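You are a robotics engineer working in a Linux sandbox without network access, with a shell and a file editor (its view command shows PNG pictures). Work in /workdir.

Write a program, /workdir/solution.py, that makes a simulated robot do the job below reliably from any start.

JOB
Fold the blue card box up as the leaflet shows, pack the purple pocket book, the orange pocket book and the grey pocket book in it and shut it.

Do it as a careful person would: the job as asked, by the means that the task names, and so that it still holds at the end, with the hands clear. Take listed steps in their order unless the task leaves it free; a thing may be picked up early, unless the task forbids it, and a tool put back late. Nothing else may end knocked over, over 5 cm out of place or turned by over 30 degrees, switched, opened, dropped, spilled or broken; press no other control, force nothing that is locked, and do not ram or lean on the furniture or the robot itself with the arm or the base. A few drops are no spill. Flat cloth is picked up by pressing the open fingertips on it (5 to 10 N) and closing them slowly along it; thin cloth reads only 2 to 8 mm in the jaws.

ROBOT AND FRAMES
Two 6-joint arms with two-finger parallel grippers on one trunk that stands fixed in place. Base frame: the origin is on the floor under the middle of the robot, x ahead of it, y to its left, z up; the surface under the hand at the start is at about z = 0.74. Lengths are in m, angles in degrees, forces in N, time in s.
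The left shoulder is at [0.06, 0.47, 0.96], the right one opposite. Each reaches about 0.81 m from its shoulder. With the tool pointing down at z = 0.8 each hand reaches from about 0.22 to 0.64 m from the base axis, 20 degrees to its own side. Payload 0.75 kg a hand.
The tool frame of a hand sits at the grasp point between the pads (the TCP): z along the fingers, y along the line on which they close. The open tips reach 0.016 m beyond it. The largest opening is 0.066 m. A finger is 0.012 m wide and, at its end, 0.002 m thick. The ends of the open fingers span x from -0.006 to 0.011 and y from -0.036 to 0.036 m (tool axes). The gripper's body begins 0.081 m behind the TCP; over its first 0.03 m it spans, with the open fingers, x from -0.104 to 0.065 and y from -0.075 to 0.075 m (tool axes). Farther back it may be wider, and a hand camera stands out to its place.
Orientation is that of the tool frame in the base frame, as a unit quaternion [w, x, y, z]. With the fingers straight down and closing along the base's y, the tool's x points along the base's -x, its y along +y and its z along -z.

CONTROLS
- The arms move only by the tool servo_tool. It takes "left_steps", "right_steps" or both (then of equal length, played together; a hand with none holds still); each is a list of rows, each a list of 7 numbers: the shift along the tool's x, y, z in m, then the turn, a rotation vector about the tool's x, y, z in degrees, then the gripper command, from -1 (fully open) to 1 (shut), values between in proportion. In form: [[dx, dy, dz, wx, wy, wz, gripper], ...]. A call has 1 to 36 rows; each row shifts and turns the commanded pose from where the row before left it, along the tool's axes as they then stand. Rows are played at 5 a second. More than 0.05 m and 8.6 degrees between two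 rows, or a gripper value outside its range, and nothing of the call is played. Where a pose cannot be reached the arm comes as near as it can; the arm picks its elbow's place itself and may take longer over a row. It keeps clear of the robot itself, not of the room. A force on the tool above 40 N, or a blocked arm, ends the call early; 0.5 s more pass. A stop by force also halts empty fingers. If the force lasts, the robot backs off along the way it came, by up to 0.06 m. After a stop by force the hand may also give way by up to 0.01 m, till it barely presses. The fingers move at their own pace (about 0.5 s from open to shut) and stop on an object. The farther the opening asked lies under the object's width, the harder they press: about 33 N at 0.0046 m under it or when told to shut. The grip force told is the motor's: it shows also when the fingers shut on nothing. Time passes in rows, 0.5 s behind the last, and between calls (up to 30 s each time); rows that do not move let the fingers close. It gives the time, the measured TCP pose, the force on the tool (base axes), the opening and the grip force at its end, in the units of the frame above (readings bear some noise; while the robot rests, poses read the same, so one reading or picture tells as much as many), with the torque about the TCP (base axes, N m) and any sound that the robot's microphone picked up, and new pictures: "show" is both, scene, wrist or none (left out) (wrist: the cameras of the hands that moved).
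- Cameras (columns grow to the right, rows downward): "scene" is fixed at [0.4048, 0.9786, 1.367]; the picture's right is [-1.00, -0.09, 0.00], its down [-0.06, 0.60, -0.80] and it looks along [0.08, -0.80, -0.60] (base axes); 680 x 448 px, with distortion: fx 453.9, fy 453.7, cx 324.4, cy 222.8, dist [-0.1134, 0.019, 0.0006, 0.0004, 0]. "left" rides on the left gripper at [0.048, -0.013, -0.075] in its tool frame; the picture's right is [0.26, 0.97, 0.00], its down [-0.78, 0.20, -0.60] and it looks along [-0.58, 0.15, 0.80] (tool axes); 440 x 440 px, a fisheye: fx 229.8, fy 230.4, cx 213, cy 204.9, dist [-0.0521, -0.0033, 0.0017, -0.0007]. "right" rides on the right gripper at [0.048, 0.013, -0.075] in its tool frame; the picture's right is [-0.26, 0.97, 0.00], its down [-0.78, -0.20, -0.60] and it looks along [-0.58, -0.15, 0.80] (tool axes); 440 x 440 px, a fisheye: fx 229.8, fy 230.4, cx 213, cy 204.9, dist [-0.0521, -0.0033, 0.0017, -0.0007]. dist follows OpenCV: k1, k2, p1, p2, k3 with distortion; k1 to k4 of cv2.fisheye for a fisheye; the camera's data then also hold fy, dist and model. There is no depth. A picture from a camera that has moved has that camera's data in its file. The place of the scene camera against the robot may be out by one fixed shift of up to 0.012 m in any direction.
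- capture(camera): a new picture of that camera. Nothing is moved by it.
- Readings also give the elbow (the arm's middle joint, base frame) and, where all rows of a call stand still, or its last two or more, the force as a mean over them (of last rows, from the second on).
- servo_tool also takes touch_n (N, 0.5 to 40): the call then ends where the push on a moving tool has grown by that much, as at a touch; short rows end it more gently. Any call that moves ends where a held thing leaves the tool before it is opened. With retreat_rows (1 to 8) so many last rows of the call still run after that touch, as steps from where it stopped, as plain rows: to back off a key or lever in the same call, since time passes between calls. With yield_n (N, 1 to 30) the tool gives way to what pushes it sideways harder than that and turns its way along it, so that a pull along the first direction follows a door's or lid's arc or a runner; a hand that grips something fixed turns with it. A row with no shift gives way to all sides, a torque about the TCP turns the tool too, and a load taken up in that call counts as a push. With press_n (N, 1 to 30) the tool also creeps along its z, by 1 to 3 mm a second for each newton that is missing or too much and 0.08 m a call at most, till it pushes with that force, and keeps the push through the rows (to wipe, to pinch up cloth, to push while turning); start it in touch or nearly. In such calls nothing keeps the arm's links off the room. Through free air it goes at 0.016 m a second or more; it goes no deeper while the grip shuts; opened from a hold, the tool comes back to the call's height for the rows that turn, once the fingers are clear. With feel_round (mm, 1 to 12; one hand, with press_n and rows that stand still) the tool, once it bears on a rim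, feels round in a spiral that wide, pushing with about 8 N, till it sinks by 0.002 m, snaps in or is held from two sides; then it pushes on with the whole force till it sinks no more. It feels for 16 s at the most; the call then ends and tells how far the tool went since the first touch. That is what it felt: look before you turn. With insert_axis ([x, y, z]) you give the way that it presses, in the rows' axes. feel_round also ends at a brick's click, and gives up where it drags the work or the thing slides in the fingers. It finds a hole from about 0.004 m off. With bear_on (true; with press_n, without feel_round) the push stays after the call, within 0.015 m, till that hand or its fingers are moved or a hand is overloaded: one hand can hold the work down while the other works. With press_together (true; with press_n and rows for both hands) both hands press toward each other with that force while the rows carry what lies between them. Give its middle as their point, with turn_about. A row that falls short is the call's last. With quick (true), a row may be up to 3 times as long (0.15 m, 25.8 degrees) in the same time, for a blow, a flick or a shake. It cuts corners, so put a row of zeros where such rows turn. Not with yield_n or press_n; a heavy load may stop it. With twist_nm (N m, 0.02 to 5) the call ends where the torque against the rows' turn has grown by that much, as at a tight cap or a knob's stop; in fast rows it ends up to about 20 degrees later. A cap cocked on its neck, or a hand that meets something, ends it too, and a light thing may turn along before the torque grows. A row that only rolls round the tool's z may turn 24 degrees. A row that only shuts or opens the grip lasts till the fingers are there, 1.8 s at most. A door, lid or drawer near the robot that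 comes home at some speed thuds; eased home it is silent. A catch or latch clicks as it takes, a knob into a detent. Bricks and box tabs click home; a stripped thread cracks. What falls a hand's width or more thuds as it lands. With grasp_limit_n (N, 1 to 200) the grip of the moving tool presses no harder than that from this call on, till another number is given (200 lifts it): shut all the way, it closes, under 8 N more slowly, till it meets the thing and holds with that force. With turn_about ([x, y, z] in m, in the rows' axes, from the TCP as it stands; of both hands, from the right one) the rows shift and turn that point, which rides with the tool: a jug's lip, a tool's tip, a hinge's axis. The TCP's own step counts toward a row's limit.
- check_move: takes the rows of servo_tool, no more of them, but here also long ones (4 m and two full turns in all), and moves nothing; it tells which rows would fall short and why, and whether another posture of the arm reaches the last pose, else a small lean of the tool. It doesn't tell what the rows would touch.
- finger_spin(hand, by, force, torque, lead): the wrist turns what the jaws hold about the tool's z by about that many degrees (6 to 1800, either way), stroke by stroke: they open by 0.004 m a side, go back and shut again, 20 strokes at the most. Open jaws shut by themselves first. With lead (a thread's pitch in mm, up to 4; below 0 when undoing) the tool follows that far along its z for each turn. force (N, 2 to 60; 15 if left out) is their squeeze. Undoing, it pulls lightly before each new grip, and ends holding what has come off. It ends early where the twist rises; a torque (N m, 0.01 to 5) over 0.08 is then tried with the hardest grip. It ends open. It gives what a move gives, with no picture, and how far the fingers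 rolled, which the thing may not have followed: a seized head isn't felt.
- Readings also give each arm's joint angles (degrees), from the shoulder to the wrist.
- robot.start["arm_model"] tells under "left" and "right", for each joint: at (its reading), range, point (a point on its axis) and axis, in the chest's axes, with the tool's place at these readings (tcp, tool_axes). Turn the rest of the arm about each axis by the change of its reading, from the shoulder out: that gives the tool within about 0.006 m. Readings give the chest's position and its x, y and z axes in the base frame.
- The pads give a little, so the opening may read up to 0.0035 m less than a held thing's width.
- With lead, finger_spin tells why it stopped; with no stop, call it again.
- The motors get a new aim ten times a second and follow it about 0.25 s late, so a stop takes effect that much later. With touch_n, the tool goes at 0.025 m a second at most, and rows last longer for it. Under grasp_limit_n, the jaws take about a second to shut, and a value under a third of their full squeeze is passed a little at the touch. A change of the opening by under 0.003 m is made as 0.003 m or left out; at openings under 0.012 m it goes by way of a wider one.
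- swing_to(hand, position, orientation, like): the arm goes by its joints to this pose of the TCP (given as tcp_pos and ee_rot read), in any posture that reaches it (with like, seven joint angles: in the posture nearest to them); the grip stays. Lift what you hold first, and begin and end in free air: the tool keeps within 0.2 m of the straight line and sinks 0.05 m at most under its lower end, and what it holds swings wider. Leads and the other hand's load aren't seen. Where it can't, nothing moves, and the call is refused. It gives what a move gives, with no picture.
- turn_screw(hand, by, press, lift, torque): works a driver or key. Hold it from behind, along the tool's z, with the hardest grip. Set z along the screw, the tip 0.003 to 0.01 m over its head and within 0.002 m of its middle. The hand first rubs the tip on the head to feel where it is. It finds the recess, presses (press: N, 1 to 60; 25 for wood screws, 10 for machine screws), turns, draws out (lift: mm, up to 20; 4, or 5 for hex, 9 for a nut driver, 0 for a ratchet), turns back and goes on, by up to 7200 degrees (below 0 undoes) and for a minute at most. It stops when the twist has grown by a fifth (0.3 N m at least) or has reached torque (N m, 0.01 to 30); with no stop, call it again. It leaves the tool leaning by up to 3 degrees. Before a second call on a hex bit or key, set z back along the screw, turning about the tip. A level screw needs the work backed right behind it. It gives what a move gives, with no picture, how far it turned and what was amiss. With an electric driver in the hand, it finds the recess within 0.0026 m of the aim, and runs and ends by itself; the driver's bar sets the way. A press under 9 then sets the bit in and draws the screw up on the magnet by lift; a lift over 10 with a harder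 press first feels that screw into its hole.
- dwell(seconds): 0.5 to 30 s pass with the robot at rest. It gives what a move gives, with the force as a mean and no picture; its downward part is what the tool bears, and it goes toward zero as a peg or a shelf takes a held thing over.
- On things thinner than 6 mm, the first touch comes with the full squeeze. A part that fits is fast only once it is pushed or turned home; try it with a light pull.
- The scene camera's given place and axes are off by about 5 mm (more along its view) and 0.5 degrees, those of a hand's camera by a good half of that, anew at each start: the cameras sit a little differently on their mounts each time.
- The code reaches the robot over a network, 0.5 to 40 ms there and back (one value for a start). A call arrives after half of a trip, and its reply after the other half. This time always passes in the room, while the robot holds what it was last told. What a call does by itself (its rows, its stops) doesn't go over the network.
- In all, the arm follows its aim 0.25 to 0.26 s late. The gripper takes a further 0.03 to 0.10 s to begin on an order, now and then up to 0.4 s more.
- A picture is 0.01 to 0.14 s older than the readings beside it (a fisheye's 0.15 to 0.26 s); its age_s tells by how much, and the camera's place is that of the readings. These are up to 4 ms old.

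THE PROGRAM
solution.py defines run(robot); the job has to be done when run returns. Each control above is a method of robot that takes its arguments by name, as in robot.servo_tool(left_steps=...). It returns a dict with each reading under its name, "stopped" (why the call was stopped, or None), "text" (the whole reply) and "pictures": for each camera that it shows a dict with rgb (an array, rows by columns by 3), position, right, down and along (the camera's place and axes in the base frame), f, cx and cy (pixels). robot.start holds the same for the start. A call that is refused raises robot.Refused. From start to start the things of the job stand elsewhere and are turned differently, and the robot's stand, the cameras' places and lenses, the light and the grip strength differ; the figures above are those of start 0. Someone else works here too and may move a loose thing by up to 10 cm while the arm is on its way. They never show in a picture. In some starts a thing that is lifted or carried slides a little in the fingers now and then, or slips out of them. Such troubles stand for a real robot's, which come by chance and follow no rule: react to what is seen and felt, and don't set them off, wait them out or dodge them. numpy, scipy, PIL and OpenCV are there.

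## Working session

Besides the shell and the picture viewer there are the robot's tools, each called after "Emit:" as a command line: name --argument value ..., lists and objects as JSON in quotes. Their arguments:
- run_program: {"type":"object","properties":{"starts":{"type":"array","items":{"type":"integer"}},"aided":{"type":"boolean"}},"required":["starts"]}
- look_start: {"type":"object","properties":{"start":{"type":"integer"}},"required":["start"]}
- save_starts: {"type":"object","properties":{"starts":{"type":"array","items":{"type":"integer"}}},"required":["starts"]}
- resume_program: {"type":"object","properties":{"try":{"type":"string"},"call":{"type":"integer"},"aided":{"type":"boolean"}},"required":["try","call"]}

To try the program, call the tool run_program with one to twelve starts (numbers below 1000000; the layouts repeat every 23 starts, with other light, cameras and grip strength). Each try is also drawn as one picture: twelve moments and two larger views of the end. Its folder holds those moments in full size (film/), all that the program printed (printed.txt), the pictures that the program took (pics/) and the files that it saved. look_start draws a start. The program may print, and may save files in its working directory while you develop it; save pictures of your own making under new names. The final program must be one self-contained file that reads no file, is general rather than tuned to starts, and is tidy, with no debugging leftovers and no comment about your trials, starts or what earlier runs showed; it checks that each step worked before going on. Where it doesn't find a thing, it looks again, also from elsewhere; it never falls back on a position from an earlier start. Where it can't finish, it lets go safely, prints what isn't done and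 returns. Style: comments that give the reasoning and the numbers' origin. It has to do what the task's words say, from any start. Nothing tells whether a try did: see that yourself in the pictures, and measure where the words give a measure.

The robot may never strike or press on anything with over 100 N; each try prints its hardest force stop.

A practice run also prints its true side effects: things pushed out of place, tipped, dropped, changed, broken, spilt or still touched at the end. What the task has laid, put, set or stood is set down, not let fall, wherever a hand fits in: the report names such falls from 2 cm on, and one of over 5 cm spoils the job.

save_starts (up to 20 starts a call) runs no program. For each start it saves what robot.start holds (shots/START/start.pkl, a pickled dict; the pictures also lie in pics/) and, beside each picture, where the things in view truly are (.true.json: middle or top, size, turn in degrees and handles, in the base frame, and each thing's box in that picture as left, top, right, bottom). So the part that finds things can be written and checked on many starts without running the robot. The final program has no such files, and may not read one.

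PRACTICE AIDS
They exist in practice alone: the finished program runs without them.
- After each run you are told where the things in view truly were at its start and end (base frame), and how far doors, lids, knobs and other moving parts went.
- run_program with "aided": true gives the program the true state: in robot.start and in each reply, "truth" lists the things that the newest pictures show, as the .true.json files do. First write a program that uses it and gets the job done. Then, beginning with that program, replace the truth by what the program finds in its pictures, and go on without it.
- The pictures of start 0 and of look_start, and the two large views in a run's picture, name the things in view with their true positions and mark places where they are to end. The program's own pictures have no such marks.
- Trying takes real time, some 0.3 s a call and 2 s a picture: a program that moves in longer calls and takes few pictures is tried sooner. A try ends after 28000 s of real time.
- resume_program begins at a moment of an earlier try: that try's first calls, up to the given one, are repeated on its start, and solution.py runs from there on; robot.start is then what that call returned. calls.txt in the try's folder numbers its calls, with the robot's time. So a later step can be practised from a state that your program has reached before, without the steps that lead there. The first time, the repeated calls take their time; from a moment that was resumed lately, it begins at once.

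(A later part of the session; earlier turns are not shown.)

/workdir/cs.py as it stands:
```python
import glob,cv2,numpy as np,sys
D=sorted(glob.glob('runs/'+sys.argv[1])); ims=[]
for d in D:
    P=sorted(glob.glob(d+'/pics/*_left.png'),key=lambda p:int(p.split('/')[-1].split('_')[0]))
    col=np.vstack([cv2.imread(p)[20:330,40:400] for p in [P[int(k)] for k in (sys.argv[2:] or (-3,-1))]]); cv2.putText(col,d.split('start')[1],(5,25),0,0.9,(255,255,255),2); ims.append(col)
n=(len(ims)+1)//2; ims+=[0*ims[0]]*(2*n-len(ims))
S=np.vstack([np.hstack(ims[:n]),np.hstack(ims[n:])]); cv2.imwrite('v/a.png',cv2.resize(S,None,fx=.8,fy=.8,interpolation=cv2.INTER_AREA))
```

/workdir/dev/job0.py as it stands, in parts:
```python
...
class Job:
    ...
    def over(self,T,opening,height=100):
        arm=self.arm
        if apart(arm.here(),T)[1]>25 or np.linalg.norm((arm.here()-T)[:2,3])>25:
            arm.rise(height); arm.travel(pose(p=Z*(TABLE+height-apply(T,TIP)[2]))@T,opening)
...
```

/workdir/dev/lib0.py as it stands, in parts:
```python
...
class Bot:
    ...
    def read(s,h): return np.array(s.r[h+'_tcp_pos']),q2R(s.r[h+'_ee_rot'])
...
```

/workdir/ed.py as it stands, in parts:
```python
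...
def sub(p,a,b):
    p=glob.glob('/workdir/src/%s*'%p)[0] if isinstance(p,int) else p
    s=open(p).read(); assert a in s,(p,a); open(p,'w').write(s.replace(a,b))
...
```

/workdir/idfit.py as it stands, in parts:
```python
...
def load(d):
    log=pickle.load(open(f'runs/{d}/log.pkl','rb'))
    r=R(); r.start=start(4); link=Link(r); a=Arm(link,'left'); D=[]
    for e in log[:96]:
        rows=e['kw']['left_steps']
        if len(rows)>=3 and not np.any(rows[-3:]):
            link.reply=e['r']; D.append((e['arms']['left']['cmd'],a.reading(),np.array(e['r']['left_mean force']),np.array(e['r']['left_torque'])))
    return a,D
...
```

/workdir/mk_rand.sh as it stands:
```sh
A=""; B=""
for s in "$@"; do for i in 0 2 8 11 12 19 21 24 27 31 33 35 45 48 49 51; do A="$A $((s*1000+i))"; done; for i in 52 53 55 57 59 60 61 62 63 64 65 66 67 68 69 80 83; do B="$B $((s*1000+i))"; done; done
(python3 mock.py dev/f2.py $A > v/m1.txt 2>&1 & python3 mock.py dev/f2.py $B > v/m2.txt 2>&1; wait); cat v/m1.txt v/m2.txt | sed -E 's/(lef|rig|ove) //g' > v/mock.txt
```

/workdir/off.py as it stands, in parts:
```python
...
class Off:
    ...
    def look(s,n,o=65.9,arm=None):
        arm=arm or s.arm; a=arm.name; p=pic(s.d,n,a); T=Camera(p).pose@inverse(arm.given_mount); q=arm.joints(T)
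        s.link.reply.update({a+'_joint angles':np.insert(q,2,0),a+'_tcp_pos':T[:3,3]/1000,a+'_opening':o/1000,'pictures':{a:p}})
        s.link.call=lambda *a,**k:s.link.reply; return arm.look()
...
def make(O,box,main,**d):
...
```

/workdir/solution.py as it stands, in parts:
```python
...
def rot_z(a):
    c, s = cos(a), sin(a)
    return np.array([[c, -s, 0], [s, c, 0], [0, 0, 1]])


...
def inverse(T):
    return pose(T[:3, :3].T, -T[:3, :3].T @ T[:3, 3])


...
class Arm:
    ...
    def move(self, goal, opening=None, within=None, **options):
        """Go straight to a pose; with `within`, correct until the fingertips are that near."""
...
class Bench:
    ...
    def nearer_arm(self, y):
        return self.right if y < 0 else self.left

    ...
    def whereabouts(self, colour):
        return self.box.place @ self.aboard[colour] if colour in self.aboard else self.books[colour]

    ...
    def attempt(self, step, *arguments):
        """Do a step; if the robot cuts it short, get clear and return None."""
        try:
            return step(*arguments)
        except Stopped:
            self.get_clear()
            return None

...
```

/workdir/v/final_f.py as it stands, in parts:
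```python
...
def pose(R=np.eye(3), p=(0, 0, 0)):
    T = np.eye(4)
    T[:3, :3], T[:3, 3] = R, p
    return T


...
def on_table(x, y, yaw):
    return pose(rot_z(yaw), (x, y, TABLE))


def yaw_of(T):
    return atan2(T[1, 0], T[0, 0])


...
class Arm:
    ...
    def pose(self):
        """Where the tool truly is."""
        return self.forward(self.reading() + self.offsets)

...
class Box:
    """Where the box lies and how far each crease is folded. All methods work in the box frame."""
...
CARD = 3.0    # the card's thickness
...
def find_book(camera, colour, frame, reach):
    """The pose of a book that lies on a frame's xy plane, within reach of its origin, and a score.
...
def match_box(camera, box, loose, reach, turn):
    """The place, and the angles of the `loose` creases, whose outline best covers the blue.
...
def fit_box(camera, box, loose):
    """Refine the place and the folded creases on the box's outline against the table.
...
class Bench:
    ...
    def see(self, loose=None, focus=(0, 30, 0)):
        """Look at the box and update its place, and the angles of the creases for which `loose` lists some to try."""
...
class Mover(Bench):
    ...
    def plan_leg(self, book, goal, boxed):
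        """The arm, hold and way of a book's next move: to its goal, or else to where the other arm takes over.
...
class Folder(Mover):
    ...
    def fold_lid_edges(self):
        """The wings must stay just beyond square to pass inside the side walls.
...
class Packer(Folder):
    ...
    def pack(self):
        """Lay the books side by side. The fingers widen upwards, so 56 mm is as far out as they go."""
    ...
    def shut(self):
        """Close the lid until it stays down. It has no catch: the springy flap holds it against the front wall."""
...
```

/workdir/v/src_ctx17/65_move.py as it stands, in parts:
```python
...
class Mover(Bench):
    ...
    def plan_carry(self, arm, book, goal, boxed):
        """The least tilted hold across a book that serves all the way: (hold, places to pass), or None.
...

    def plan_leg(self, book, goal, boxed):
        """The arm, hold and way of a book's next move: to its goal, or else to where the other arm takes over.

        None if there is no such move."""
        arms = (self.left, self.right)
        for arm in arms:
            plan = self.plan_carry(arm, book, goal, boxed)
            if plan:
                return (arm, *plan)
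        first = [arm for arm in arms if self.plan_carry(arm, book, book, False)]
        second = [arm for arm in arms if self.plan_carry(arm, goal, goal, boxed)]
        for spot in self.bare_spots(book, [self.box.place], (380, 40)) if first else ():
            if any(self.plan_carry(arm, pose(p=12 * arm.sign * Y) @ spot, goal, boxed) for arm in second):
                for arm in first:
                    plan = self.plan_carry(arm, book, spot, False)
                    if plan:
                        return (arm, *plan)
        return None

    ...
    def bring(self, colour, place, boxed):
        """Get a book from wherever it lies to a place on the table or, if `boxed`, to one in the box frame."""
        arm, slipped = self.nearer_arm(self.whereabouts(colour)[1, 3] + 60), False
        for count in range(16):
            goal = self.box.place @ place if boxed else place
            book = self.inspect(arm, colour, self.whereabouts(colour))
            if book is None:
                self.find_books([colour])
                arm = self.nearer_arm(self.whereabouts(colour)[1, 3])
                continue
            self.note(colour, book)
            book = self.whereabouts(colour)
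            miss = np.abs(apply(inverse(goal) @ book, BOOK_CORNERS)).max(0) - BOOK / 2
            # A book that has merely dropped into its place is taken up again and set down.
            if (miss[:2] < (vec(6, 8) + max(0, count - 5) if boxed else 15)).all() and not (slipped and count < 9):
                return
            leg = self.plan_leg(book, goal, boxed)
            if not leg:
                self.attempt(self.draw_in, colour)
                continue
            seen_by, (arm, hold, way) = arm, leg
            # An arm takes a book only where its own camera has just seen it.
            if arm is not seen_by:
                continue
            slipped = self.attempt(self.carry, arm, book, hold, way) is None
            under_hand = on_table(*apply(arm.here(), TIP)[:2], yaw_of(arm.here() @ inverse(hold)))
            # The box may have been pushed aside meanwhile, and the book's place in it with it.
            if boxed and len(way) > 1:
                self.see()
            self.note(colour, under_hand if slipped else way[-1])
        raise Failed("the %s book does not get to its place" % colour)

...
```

```bash
cd /workdir && cat off.py o1.py; sed -n '/def inspect/,/^    def /p' src/50_survey.py src/60_bench.py; sed -n '/def whereabouts/,/^    def [a-m]/p' src/50_survey.py src/60_bench.py;  ls runs/126_start183/pics | grep png | sort -n | head -40 | tr '\n' ' '
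```

```text
# offline replay of a clean run's left-hand pictures
exec(open('/workdir/L.py').read())
from PIL import Image
import os
def pic(d,n,c='left'):
    p=json.load(open(f'{d}/pics/{n:03d}_{c}.json')); p['rgb']=np.array(Image.open(f'{d}/pics/{n:03d}_{c}.png').convert('RGB')); return p
def numbers(d,c='left'): return sorted(int(os.path.basename(f).split('_')[0]) for f in glob.glob(f'{d}/pics/*_{c}.png'))
class Off:
    def __init__(s,d,place):
        i=int(d.split('start')[-1]); s.d=d; r=R(); r.start=start(i); link=R(); link.robot=r; link.reply=dict(r.start); link.arms={}
        s.arm,s.right=arms=Arm(link,'left'),Arm(link,'right'); s.link=link; places=[]
        for arm in arms:
            views,tips=[],[]
            for n in numbers(d,arm.name)[1:9]:
                c=s.look(n,50,arm); _,rough=match_blank(c,place[:2,3],vec(110,110),yaw_of(place)+np.arange(-12,13,2)); seen,info,ag=fit_blank(c,rough)
                if ag>120: views.append((c,seen,info)); tips+=find_tips(c,arm.mount)
            place,mis=calibrate(arm,views,tips,place); places.append(place); print(len(views),len(tips),mis,arm.offsets,place[:2,3],yaw_of(place))
        levers=[np.radians(np.cross(Z,T[:3,3]-arm.shoulder))[:2] for arm,T in zip(arms,places)]
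        turns=np.linalg.solve(np.column_stack([levers[0],-levers[1]]),(places[1]-places[0])[:2,3])
        for arm,turn in zip(arms,turns): arm.offsets[0]+=arm.sign*turn
    def look(s,n,o=65.9,arm=None):
        arm=arm or s.arm; a=arm.name; p=pic(s.d,n,a); T=Camera(p).pose@inverse(arm.given_mount); q=arm.joints(T)
        s.link.reply.update({a+'_joint angles':np.insert(q,2,0),a+'_tcp_pos':T[:3,3]/1000,a+'_opening':o/1000,'pictures':{a:p}})
        s.link.call=lambda *a,**k:s.link.reply; return arm.look()
def overlay(c,box,n=''):
    im=np.ascontiguousarray(c.raw.astype(np.uint8))
    for k in box.corners(): cv2.polylines(im,[c.project(apply(box.place,k)).astype(np.int32)],True,(255,0,0),1)
    cv2.putText(im,str(n),(5,425),0,0.8,(255,255,255),2); return im
def make(O,box,main,**d):
    "dev solution that resumes a clean run from an offline calibration"
    i=int(O.d.split('start')[-1]); T=pickle.load(open('v/tables2.pkl','rb')); table,_,books=next(v for k,v in T.items() if k%23==i%23)
    right=O.right
    S=dict(n=0,arms={a.name:{k:v for k,v in a.__dict__.items() if k!='link'} for a in (O.arm,right)},extra=dict(d={**dict(books=dict(books),aboard={},locked=False),**d},box=dict(box.__dict__),table=table))
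    s=''.join(open(f).read() for f in sorted(glob.glob('src/*.py')))+open('dev/harness.py').read()+open('dev/hooks.py').read()
    s+='RESUME=%r\n'%base64.b64encode(zlib.compress(pickle.dumps(S)))
    s+='def main(robot):\n    J=revive(robot,Packer); BENCH.append(J); J.left.take_stock(); J.right.take_stock()\n'+main
    open('solution.py','w').write(s)
exec(open('off.py').read())
O=Off('runs/108_start154',on_table(428,298,-71))
box=Box(on_table(436,222,-100),{'left side':92,'right side':92,'left front ear':88,'left back ear':88,'right front ear':88,'right back ear':88,'wall top':86,'front wall':44.5}); ims=[]
c=O.look(558); loose={}
b,a=match_box(c,box,loose,30,8); box,k=fit_box(c,b,loose)
print(round(a,2),k,box.place[:2,3],round(yaw_of(box.place),1))
make(O,box,'    J.see(); J.lock_front()\n',books={})
    def inspect(self, arm, colour, book):
        """Look down on a place; the book's pose if it lies thereabouts.

        If it is not just there, a wider view proposes another place, which a close one has to confirm."""
        for close in (True, False, True):
            T = arm.view_pose(book[:3, 3], max(170 if close else 270, self.headroom() + 45), book[:3, 0])
            if T is not None:
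                found, score = find_book(self.view_from(arm, T, self.headroom()), colour, book, 30 if close else 130)
                self.check_book(colour, found, score)
                if not close:
                    book = found
                elif score > BOOK_SEEN:
                    return found
        return None

    def note(self, colour, book):
    def whereabouts(self, colour):
        return self.box.place @ self.aboard[colour] if colour in self.aboard else self.books[colour]

    def headroom(self):
000_left.png 000_right.png 000_scene.png 004_scene.png 006_left.png 009_left.png 011_left.png 014_left.png 017_left.png 019_left.png 022_left.png 025_left.png 030_right.png 033_right.png 035_right.png 038_right.png 040_right.png 043_right.png 046_right.png 048_right.png 052_right.png 056_right.png 060_right.png 063_right.png 069_left.png 072_left.png 076_left.png 079_left.png 084_right.png 088_right.png 092_right.png 121_left.png 142_left.png 161_left.png 186_left.png 214_left.png 231_left.png 253_left.png 273_left.png 292_left.png 
```

```bash
cd /workdir && cat > o3.py <<'EOF'
exec(open('off.py').read())
O=Off('runs/126_start183',on_table(397,185,-86))
ang={'left side':91.5,'right side':91.5,'left front ear':90,'left back ear':86,'right front ear':90,'right back ear':86,'wall top':90,'front wall':90,'inner wall':90}
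box=Box(on_table(449,247,-130),ang)
c=O.look(738); b,a=match_box(c,box,{},30,8); box,k=fit_box(c,b,{})
print(round(a,2),k,box.place[:2,3],round(yaw_of(box.place),1))
P=object.__new__(Packer); P.left,P.right=O.arm,O.right; P.box=box; P.aboard={}; P.locked=True; P.link=O.link
T=pickle.load(open('v/tables2.pkl','rb')); P.table,_,books=next(v for k,v in T.items() if k%23==183%23); P.books=dict(books)
print({k:(v[:2,3].round(),round(yaw_of(v))) for k,v in books.items()})
goal=box.place@pose(p=(-55,8,CARD)); book=on_table(469,-91,yaw_of(books['purple']))
for n,arm in ((752,O.arm),(757,O.right),(763,O.arm),(768,O.right)):
    found,score=find_book(O.look(n,50,arm),'purple',book,30); P.books['purple']=found
    try: legs=[P.plan_leg(found,goal,True)]
    except TypeError: legs=[P.plan_leg(t,found,goal,True) for t in ((P.left,P.right),[arm])]
    print(arm.name,found[:2,3].round(1),round(yaw_of(found),1),round(score,2),[leg and (leg[0].name,len(leg[2]),leg[2][-1][:2,3].round()) for leg in legs])
if len(sys.argv)>1: make(O,box,'    J.see(); J.pack(); J.fold_lid_edges(); J.shut()\n')
EOF
python3 o3.py; sed -n '680,700p' runs/126_start183/calls.txt | tr '\n' ';'
```

```text
680 1162.0 s servo_tool;681 1166.0 s servo_tool;682 1167.3 s servo_tool;683 1168.1 s servo_tool;684 1168.8 s servo_tool;685 1169.5 s servo_tool;686 1170.9 s servo_tool;687 1172.6 s servo_tool;688 1175.7 s servo_tool;689 1176.8 s servo_tool;690 1178.2 s servo_tool;691 1179.1 s servo_tool;692 1180.5 s servo_tool;693 1181.2 s servo_tool;694 1181.9 s servo_tool;695 1183.3 s servo_tool;696 1188.7 s servo_tool;697 1192.0 s servo_tool;698 1192.8 s servo_tool;699 1193.5 s servo_tool;700 1195.2 s servo_tool;Traceback (most recent call last):
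  File "/workdir/o3.py", line 2, in <module>
    O=Off('runs/126_start183',on_table(397,185,-86))
  File "<string>", line 10, in __init__
  File "<string>", line 10, in start
FileNotFoundError: [Errno 2] No such file or directory: '/workdir/shots/183/start.pkl'
```

Emit:
save_starts --starts '[183]'

```text
shots/183: start.pkl, pics/000_scene.true.json, pics/000_right.true.json, pics/000_left.true.json
```

```bash
cd /workdir && sleep 5; python3 o3.py
```

```text
8 14 0.9718438584019491 [-0.01 -0.51  0.52  2.42 -1.51  6.57] [396.27 179.08] -86.91125538972352
8 3 0.9287734614466657 [-0.01  0.14 -0.84  0.92  1.71  1.08] [392.66 187.59] -87.02968491031241
0.84 16 [454.51 198.29] -120.3
{'purple': (array([471., -90.]), 76), 'orange': (array([ 348., -140.]), 75), 'grey': (array([ 596., -214.]), 23)}Traceback (most recent call last):
  File "/workdir/o3.py", line 13, in <module>
    try: legs=[P.plan_leg(found,goal,True)]
               ~~~~~~~~~~^^^^^^^^^^^^^^^^^
  File "<string>", line 1444, in plan_leg
  File "<string>", line 1419, in bare_spots
  File "<string>", line 1415, in room_for
AttributeError: 'dict' object has no attribute 'room'
```

```bash
cd /workdir && sed -i 's/c=O.look(738)/c=O.look(752)/; s/P.table,_,books=next/td,_,books=next/; s/; P.books=dict(books)/; P.books=dict(books); P.table=object.__new__(Table); P.table.__dict__.update(td)/; s/((752,O.arm),(757,O.right),(763,O.arm),(768,O.right))/((757,O.right),(763,O.arm),(768,O.right),(773,O.arm))/' o3.py && python3 o3.py
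```

```text
8 14 0.9718438584019491 [-0.01 -0.51  0.52  2.42 -1.51  6.57] [396.27 179.08] -86.91125538972352
8 3 0.9287734614466657 [-0.01  0.14 -0.84  0.92  1.71  1.08] [392.66 187.59] -87.02968491031241
0.99 185 [452.16 244.91] -129.7
{'purple': (array([471., -90.]), 76), 'orange': (array([ 348., -140.]), 75), 'grey': (array([ 596., -214.]), 23)}
right [469.5 -93.2] 75.0 0.91 [('left', 1, array([380.,  40.]))]
left [470.9 -91.5] 76.5 0.93 [('left', 1, array([380.,  40.]))]
right [469.5 -93.2] 75.0 0.91 [('left', 1, array([380.,  40.]))]
left [471.9 -91.7] 76.5 0.95 [('right', 1, array([380.,  40.]))]Traceback (most recent call last):
  File "/workdir/o3.py", line 16, in <module>
    if len(sys.argv)>1: make(O,box,'    J.see(); J.pack(); J.fold_lid_edges(); J.shut()\n')
           ^^^
NameError: name 'sys' is not defined. Did you forget to import 'sys'?
```

```bash
cd /workdir && cp -r src v/src_ctx19a && PYTHONPATH=. python3 - <<'EOF'
from ed import *
sub(65,'''    def plan_leg(self, book, goal, boxed):
        """The arm, hold and way of a book's next move: to its goal, or else to where the other arm takes over.

        None if there is no such move."""
        arms = (self.left, self.right)
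        for arm in arms:
''','''    def plan_leg(self, arms, book, goal, boxed):
        """The arm, hold and way of a book's next move: to its goal, or else to where the other arm takes over.

        None if there is no such move for any of `arms`."""
        for arm in arms:
''')
sub(65,'''        second = [arm for arm in arms if self.plan_carry(arm, goal, goal, boxed)]''','''        second = [arm for arm in (self.left, self.right) if self.plan_carry(arm, goal, goal, boxed)]''')
sub(65,'''        arm, slipped = self.nearer_arm(self.whereabouts(colour)[1, 3] + 60), False
''','''        arm, slipped, changes = self.nearer_arm(self.whereabouts(colour)[1, 3] + 60), False, 0
''')
sub(65,'''            leg = self.plan_leg(book, goal, boxed)
            if not leg:
                self.attempt(self.draw_in, colour)
                continue
            seen_by, (arm, hold, way) = arm, leg
            # An arm takes a book only where its own camera has just seen it.
            if arm is not seen_by:
                continue
''','''            # At the edge of their reach, each arm may see the book where the other one had better take it.
            leg = self.plan_leg((self.left, self.right) if changes < 2 else (arm,), book, goal, boxed)
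            # An arm takes a book only where its own camera has just seen it.
            if leg and leg[0] is not arm:
                arm, changes = leg[0], changes + 1
                continue
            changes = 0
            if not leg:
                self.attempt(self.draw_in, colour)
                continue
            _, hold, way = leg
''')
EOF
grep -n "plan_leg" src/*.py dev/hooks.py mock.py; sed -i '1a import sys' o3.py; python3 o3.py make; sed -n '/def bring/,/def reach/p' src/65_move.py; tail -5 solution.py | cut -c1-200
```

```text
src/65_move.py:70:    def plan_leg(self, arms, book, goal, boxed):
src/65_move.py:158:            leg = self.plan_leg((self.left, self.right) if changes < 2 else (arm,), book, goal, boxed)
8 14 0.9718438584019491 [-0.01 -0.51  0.52  2.42 -1.51  6.57] [396.27 179.08] -86.91125538972352
8 3 0.9287734614466657 [-0.01  0.14 -0.84  0.92  1.71  1.08] [392.66 187.59] -87.02968491031241
0.99 185 [452.16 244.91] -129.7
{'purple': (array([471., -90.]), 76), 'orange': (array([ 348., -140.]), 75), 'grey': (array([ 596., -214.]), 23)}
right [469.5 -93.2] 75.0 0.91 [('left', 1, array([380.,  40.])), ('right', 1, array([380.,  40.]))]
left [470.9 -91.5] 76.5 0.93 [('left', 1, array([380.,  40.])), ('left', 1, array([380.,  40.]))]
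right [469.5 -93.2] 75.0 0.91 [('left', 1, array([380.,  40.])), ('right', 1, array([380.,  40.]))]
left [471.9 -91.7] 76.5 0.95 [('right', 1, array([380.,  40.])), ('left', 1, array([380.,  40.]))]
    def bring(self, colour, place, boxed):
        """Get a book from wherever it lies to a place on the table or, if `boxed`, to one in the box frame."""
        arm, slipped, changes = self.nearer_arm(self.whereabouts(colour)[1, 3] + 60), False, 0
        for count in range(16):
            goal = self.box.place @ place if boxed else place
            book = self.inspect(arm, colour, self.whereabouts(colour))
            if book is None:
                self.find_books([colour])
                arm = self.nearer_arm(self.whereabouts(colour)[1, 3])
                continue
            self.note(colour, book)
            book = self.whereabouts(colour)
            miss = np.abs(apply(inverse(goal) @ book, BOOK_CORNERS)).max(0) - BOOK / 2
            # A book that has merely dropped into its place is taken up again and set down.
            if (miss[:2] < (vec(6, 8) + max(0, count - 5) if boxed else 15)).all() and not (slipped and count < 9):
                return
            # At the edge of their reach, each arm may see the book where the other one had better take it.
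            leg = self.plan_leg((self.left, self.right) if changes < 2 else (arm,), book, goal, boxed)
            # An arm takes a book only where its own camera has just seen it.
            if leg and leg[0] is not arm:
                arm, changes = leg[0], changes + 1
                continue
            changes = 0
            if not leg:
                self.attempt(self.draw_in, colour)
                continue
            _, hold, way = leg
            slipped = self.attempt(self.carry, arm, book, hold, way) is None
            under_hand = on_table(*apply(arm.here(), TIP)[:2], yaw_of(arm.here() @ inverse(hold)))
            # The box may have been pushed aside meanwhile, and the book's place in it with it.
            if boxed and len(way) > 1:
                self.see()
            self.note(colour, under_hand if slipped else way[-1])
        raise Failed("the %s book does not get to its place" % colour)

    def reach(self, left, options=(1, -1), right=lambda option: [], pressed=(), suits=lambda place: True):
    return J
RESUME=b'eJzt23t4VHV+x/FJws1FKdQK6GpllW21q6xoVdr1cabgI5cUVtQiYilMkoGJ5OYkWcWKsj5FzDoiyOB1QdfLCjzeeOhWq1sHF1ZdigpuvWz7uCqgEiywUlsRdx+azCSfmZA5k7mcOTPnnPf7D5Kcmfx+398rk8kEdHG/Va8e54m1KHJGuKwhUukJ9/OH6ps
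def main(robot):
    J=revive(robot,Packer); BENCH.append(J); J.left.take_stock(); J.right.take_stock()
    J.see(); J.pack(); J.fold_lid_edges(); J.shut()
```

Emit:
resume_program --try "126_start183" --call 694 --aided true

```text
start 183: the program ran to its end; ended at 1910 s after 421 calls; force stops 0; side effects: none; picture: runs/128_start183/film.png
truly, at the start (base frame, m): blue card box middle [0.397, 0.185, 0.741], turned -86.0 degrees; purple pocket book middle [0.469, -0.091, 0.748], turned -103.0 degrees; blue card box inside top [0.398, 0.185, 0.743], turned -86.0 degrees; orange pocket book middle [0.344, -0.14, 0.748], turned 75.0 degrees; grey pocket book middle [0.592, -0.212, 0.748], turned -157.0 degrees; blue card box front wall middle [0.308, 0.179, 0.741], turned to -0.0 degrees (shut 90.0, open 0.0); letter i block middle [0.262, -0.199, 0.752], turned -87.0 degrees; blue card box wall top middle [0.281, 0.178, 0.741], turned to -0.0 degrees (shut 90.0, open 0.0); blue card box right front ear middle [0.315, 0.049, 0.741], turned to -0.0 degrees (shut 90.0, open 0.0); blue card box inner wall middle [0.254, 0.176, 0.741], turned to -0.0 degrees (shut 90.0, open 0.0); blue card box right side middle [0.405, 0.055, 0.741], turned to 0.0 degrees (shut 90.0, open 0.0); blue card box back wall middle [0.485, 0.191, 0.741], turned to -0.0 degrees (shut 90.0, open 0.0); blue card box right back ear middle [0.492, 0.06, 0.741], turned to 0.0 degrees (shut 90.0, open 0.0); blue card box left front ear middle [0.298, 0.31, 0.741], turned to -0.0 degrees (shut 90.0, open 0.0); blue card box left side middle [0.388, 0.315, 0.741], turned to 0.0 degrees (shut 90.0, open 0.0); blue card box left back ear middle [0.476, 0.321, 0.741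], turned to 0.0 degrees (shut 90.0, open 0.0)
truly, at the end (base frame, m): blue card box inside top [0.348, 0.217, 0.743], turned -77.0 degrees; blue card box left lid wing middle [0.327, 0.317, 0.772], turned to 91.4 degrees (shut 90.0, open 0.0); blue card box left side middle [0.322, 0.32, 0.766], turned to 90.9 degrees (shut 90.0, open 0.0); blue card box lid middle [0.353, 0.219, 0.79], turned to 92.5 degrees (shut 90.0, open 0.0); blue card box wall top middle [0.287, 0.203, 0.789], turned to 94.0 degrees (shut 90.0, open 0.0); blue card box lid flap middle [0.295, 0.205, 0.77], turned to 87.1 degrees (shut 90.0, open 0.0); blue card box inner wall middle [0.29, 0.204, 0.765], turned to 85.2 degrees (shut 90.0, open 0.0); blue card box front wall middle [0.283, 0.202, 0.766], turned to 89.4 degrees (shut 90.0, open 0.0); blue card box back wall middle [0.41, 0.232, 0.766], turned to 87.3 degrees (shut 90.0, open 0.0); blue card box right side middle [0.37, 0.113, 0.766], turned to 89.7 degrees (shut 90.0, open 0.0); letter r block middle [0.485, -0.374, 0.752], turned -95.0 degrees; iron type frame middle [0.529, -0.529, 0.75], turned -96.0 degrees; letter i block middle [0.262, -0.199, 0.752], turned -87.0 degrees; star block middle [0.554, -0.381, 0.752], turned -94.0 degrees; letter i block middle [0.624, -0.388, 0.752], turned -95.0 degrees
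truly, parts that move: blue card box front wall turns from 90 (shut) to 0 (open) degrees: -0 at the start, -0.1 to 90.5 on the way, 89.4 at the end; blue card box wall top turns from 90 (shut) to 0 (open) degrees: -0 at the start, -0 to 137.1 on the way, 94 at the end; blue card box right front ear turns from 90 (shut) to 0 (open) degrees: -0 at the start, -68.2 to 151.3 on the way, 89.6 at the end; blue card box inner wall turns from 90 (shut) to 0 (open) degrees: -0 at the start, -0.9 to 109.2 on the way, 85.2 at the end; blue card box right side turns from 90 (shut) to 0 (open) degrees: 0 at the start, 0 to 157.8 on the way, 89.7 at the end; blue card box back wall turns from 90 (shut) to 0 (open) degrees: -0 at the start, -0.6 to 90.5 on the way, 87.3 at the end; blue card box right back ear turns from 90 (shut) to 0 (open) degrees: 0 at the start, -68.1 to 148.6 on the way, 89.4 at the end; blue card box left front ear turns from 90 (shut) to 0 (open) degrees: -0 at the start, -67.2 to 148.7 on the way, 89.6 at the end
```

```bash
cd /workdir && grep -E "book|carry|draw|purple|orange|grey" runs/128_start183/out.txt | cut -c1-130 | head -30; python3 cs.py '126*'; cat mock.py
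```

```text
#7 purple 0.89 [469. -93.] err [ 0. -2.] -2
#12 purple 0.93 [471. -92.] err [ 2. -1.] 0
#17 purple 0.90 [469. -93.] err [ 0. -2.] -2
#21 carry right gap 53.2 h 40 1 tilt [ 0. -5.]
#33 purple 1.03 [380.  43.] err [2. 0.] -2
#38 purple 0.99 [380.  41.] err [ 2. -2.] -1
#43 carry left gap 53.2 h 40 4 tilt [0. 0.]
#56 purple 0.81 [492. 282.] err [ 1. -2.] 0
#61 orange 0.81 [ 344. -142.] err [ 0. -2.] -1
#66 orange 0.86 [ 347. -142.] err [ 3. -2.] 0
#71 carry left gap 54.8 h 40 1 tilt [-10. -30.]
#82 orange 0.78 [381.  38.] err [ 2. -2.] -1
#87 carry left gap 53.2 h 40 4 tilt [0. 0.]
#102 orange 0.82 [426. 193.] err [ 3. -2.] 0
#116 grey 0.93 [ 592. -213.] err [ 0. -1.] 0
#121 carry right gap 53.2 h 40 1 tilt [0. 5.]
#135 grey 0.98 [381.  38.] err [ 3. -2.] -2
#140 grey 0.96 [381.  39.] err [ 3. -1.] 0
#147 carry left gap 53.2 h 40 4 tilt [0. 0.]
#162 grey 0.97 [458. 236.] err [ 3. -3.] 0
# kinematic dry run: no physics, no pictures
exec(open('L.py').read())
import sys
exec(open('dev/hooks.py').read()); RESUME=FROM=UNTIL=None; exec(open(sys.argv[1]).read())
Arm.lag=lambda self,q,h=0: np.zeros(6)
class Mock:
    def __init__(s,i):
        s.start=dict(start(i%23)); s.i=i; s.t=0; s.warn=[]; s.calls=0; s.pics=0
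    def servo_tool(s,**kw):
        s.calls+=1; r=dict(stopped=None,text='heard: click, click')
        for n in ('left','right'):
            if n+'_steps' not in kw: continue
            arm=s.link.arms[n]; q=arm.reading(); T=arm.forward(q); rows=kw[n+'_steps']; assert 0<len(rows)<=36; s.t+=len(rows)/5+.5
            for row in rows:
                T=T@pose(rot(row[3:6]),np.array(row[:3])*1000); q=arm.joints(T,q); Tt=arm.forward(q+arm.offsets); hand=apply(Tt,HAND_POINTS)
                bad=[k for k,b in dict(limit=(q<JOINT_MIN).any() or (q>JOINT_MAX).any(),stand=np.maximum(hand[:,0]-172,hand[:,2]-838).min()<0,table=hand[40:,2].min()<745,sing=abs(q[4])<5,thing=s.hits(Tt,(1-row[6])*33)).items() if b]
                if bad:
                    w=n[0]+':'+bad[0]+'@'+'/'.join(f.name for f in traceback.extract_stack()[-9:-4] if f.name not in('<lambda>','attempt','main'))
                    if w not in s.warn: s.warn.append(w); bad[0]=="limit" and s.warn.append(str(q.round())+str(arm.offsets.round(1)))
            o=(1-rows[-1][6])*33; st=[f.name for f in traceback.extract_stack()]
            if kw.get('grasp_limit_n') in (7,9) or abs(o-56)<1e-3: o+=8
            if o<1: o=53 if 'carry' in st else 8.3 if 'roll' in st or 'slide' in st or 'seat_tabs' in st else 2
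            r.update({n+'_grasp_force':0,n+'_joint angles':np.insert(q,2,0),n+'_tcp_pos':T[:3,3]/1000,n+'_opening':o/1000})
        return r
    def hits(s,T,o):
        p=apply(T,np.vstack([finger(-1,o),finger(1,o)])); p=p[p[:,2]<TABLE+27]
        if not len(p) or {'carry','draw_in'}&{f.name for f in traceback.extract_stack()}: return False
        return any((np.abs(apply(inverse(B),p)[:,:2])<BOOK[:2]/2+2).all(1).any() for B in s.J.books.values())
    def dwell(s,seconds): s.t+=seconds; return dict(text='',stopped=None)
def look(self): self.link.robot.pics+=1; self.link.robot.t+=1; return self
Arm.look=look
def find_things(self):
    r=self.link.robot; r.link=self.link; r.J=self; table,place,books=pickle.load(open('v/tables2.pkl','rb'))[r.i]
    self.box=Box(place); r.books=dict(books)
    self.use(self.left).park()
    for a in (self.left,self.right): self.survey(self.use(a),place)
    if r.rng:
        for a in (self.left,self.right): a.offsets=r.rng.normal(0,1,6)*vec(.3,.3,.3,2.3,1.7,2.3)
    self.find_books(PACKING_ORDER)
    t=self.table=Table.__new__(Table); t.__dict__.update(table)
STEPS=(("find",find_things),)+STEPS[1:]
find_cut_edge=lambda *a:88
match_blank=lambda c,*a:(1,None); fit_blank=lambda *a:(0,0,0)
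match_box=lambda c,box,*a:(box,1+box.angles['lid']/1000); fit_box=lambda c,box,*a:(box,99)
def find_book(c,colour,frame,reach):
    B=c.link.robot.books[colour]; J=c.link.robot.J
    return (J.whereabouts(colour) if J.table else B),0.9
Bench.check_box=Bench.check_book=Bench.rep=lambda *a,**k:None
Bench.mark=lambda s,n:say(n)
def drift(c,box,*a):
    r=c.link.robot; J=r.J
    if r.rng is None: return box,99
    g=r.rng; st=[f.name for f in traceback.extract_stack()]; s=2 if 'reach' in st or 'keep_off' in st else 5
    return Box(box.place@about(PIVOT,rot_z(g.normal(0,s/3)))@pose(p=(*g.normal(0,s,2),0)),box.angles),99
fit_box=drift
def find_book(c,colour,frame,reach):
    r=c.link.robot; B=r.books[colour]; J=r.J; g=r.rng
    if not J.table: return B,0.9
    B=J.whereabouts(colour)
    if g is not None and colour in J.books and r.moved<2 and g.random()<0.2:
        room=J.room_for(B,[J.box.place])
        for _ in range(20):
            N=pose(p=rot_z(g.uniform(0,360))@X*g.uniform(40,100))@B@pose(rot_z(g.uniform(-25,25)))
            if room(apply(N,BOOK_CORNERS))>8: r.moved+=1; say('MOVED'); r.last=N[:2,3].round(); return N,0.9
    return B,0.9
_bend=Folder.bend
def overlap(J,place,tag):
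    r=J.link.robot; p=apply(place,J.box.rim())
    b=max([-(np.abs(apply(inverse(B),p))[:,:2]-BOOK[:2]/2).max(1).min() for B in J.books.values()],default=0)
    if not hasattr(r,'rm'):
        f=(J.table.free|J.table.air); n,lab,st,_=cv2.connectedComponentsWithStats(1-f)
        r.rm=J.table.room(((lab==0)|(st[lab,cv2.CC_STAT_AREA]>1500)).astype(np.uint8)); r.rb=J.table.room(f)
    for k,v in (('book',b),('small',-r.rm(p)),('any',-r.rb(p))): r.deep[tag+k]=max(r.deep.get(tag+k,0),v)
def bend(self,name,*a):
    out=_bend(self,name,*a); r=self.link.robot
    if r.rng: self.box.place=self.box.place@pose(p=-self.box.crease(name)[:3,0]*(1,1,0)*r.rng.uniform(5,16))
    overlap(self,self.box.place,'creep-'); return out
Folder.bend=bend
_slide=Mover.slide
def slide(self,*a):
    s=self.box.place; _slide(self,*a); pv=pose(p=PIVOT)
    for u in np.linspace(0.25,1,13): overlap(self,blend(s@pv,self.box.place@pv,u)@inverse(pv),'slide-')
Mover.slide=slide
for i in (list(map(int,sys.argv[2:])) or range(23)):
    r=Mock(i%1000); r.rng=np.random.default_rng(i) if i>=1000 else None; r.moved=0; r.deep={}; OUT.clear(); t0=time.time(); err=''
    try: main(r)
    except Failed as e: err='FAILED '+str(getattr(r,'last',''))+str(e)+' '+'/'.join(f.name for f in traceback.extract_tb(sys.exc_info()[2])[2:])
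    out=' '.join(w[1][:2]+w[2][0] if w[1]=='carry' else '>'+','.join(str(round(float(x))) for x in re.findall(r'-?[\d.]+',' '.join(w[2:]))) if w[1]=='slide' else w[1][:3] for w in map(str.split,OUT) if w[1] not in PACKING_ORDER+('SOUND',))
    out=re.sub('fou |sid |inn |fro |rol |loc cal cal cal ','',out)
    print(i,'%ds c%d'%(r.t,time.time()-t0),out,*r.warn,*['!%s=%d'%kv for kv in r.deep.items() if kv[1]>3],err,flush=True)
```

View /workdir/v/a.png

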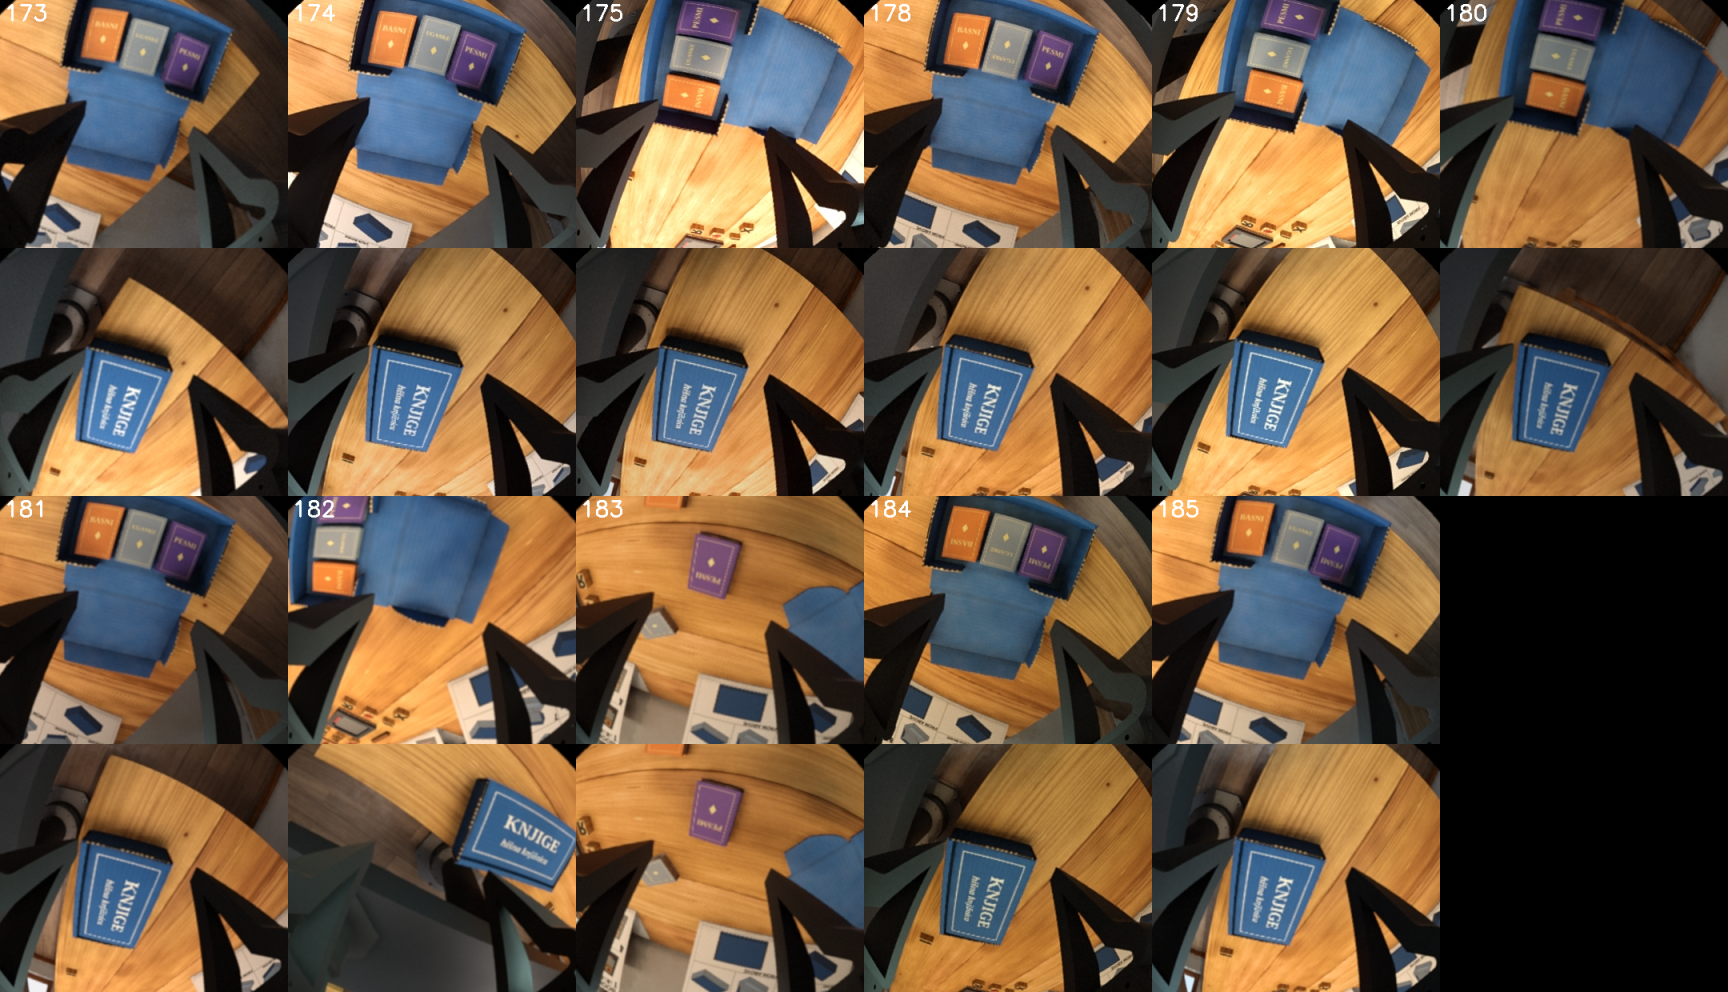

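```bash
cd /workdir && python3 fin.py && cp solution.py v/final_g.py && python3 - <<'EOF'
s=open('mock.py').read()
s=s.replace("""    return B,0.9
_bend=""","""    if g is not None:
        if not hasattr(r,'bias'): r.bias={a:pose(rot_z(g.normal(0,1.2)),(*g.normal(0,1.8,2),0)) for a in ('left','right')}; r.had={}
        now=r.bias[c.name]@pose(rot_z(g.normal(0,.4)),(*g.normal(0,.5,2),0))
        B=B@inverse(r.had.get(colour,np.eye(4)))@now; r.had[colour]=now
    return B,0.9
_bend=""")
open('mock.py','w').write(s)
EOF
sh mk_rand.sh 1 2 3 4 5 6 7 8 9 10; grep -c . v/mock.txt; grep -E "FAILED|Traceback|@" v/mock.txt | cut -c1-420
```

```text
2339 lines; (120, 0) (130, 0) (140, 0) (150, 0)
Still running in the background as job /tmp/bash_jobs.1000/f7fa9d4abfa7 (pid 23764).
```

```bash
cd /workdir; wc -l v/m1.txt v/m2.txt; cat v/m1.txt v/m2.txt | sed -E 's/(lef|rig|ove) //g' | grep -E "FAILED|Traceback|@" | cut -c1-420
```

```text
  126 v/m1.txt
  120 v/m2.txt
  246 total
3024 643s c4 >403,292,-65 ear >417,280,-58 MOV FAILED [699. 111.]a book lies out of reach lock_front/attempt/roll/hold/reach/make_way/bring/attempt/draw_in
```

```bash
cd /workdir && cmp solution.py v/final_g.py && diff v/final_f.py v/final_g.py | head -60
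```

```text
1426c1426
<     def plan_leg(self, book, goal, boxed):
---
>     def plan_leg(self, arms, book, goal, boxed):
1429,1430c1429
<         None if there is no such move."""
<         arms = (self.left, self.right)
---
>         None if there is no such move for any of `arms`."""
1436c1435
<         second = [arm for arm in arms if self.plan_carry(arm, goal, goal, boxed)]
---
>         second = [arm for arm in (self.left, self.right) if self.plan_carry(arm, goal, goal, boxed)]
1498c1497
<         arm, slipped = self.nearer_arm(self.whereabouts(colour)[1, 3] + 60), False
---
>         arm, slipped, changes = self.nearer_arm(self.whereabouts(colour)[1, 3] + 60), False, 0
1512c1511,1517
<             leg = self.plan_leg(book, goal, boxed)
---
>             # At the edge of their reach, each arm may see the book where the other one had better take it.
>             leg = self.plan_leg((self.left, self.right) if changes < 2 else (arm,), book, goal, boxed)
>             # An arm takes a book only where its own camera has just seen it.
>             if leg and leg[0] is not arm:
>                 arm, changes = leg[0], changes + 1
>                 continue
>             changes = 0
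1516,1519c1521
<             seen_by, (arm, hold, way) = arm, leg
<             # An arm takes a book only where its own camera has just seen it.
<             if arm is not seen_by:
<                 continue
---
>             _, hold, way = leg
```

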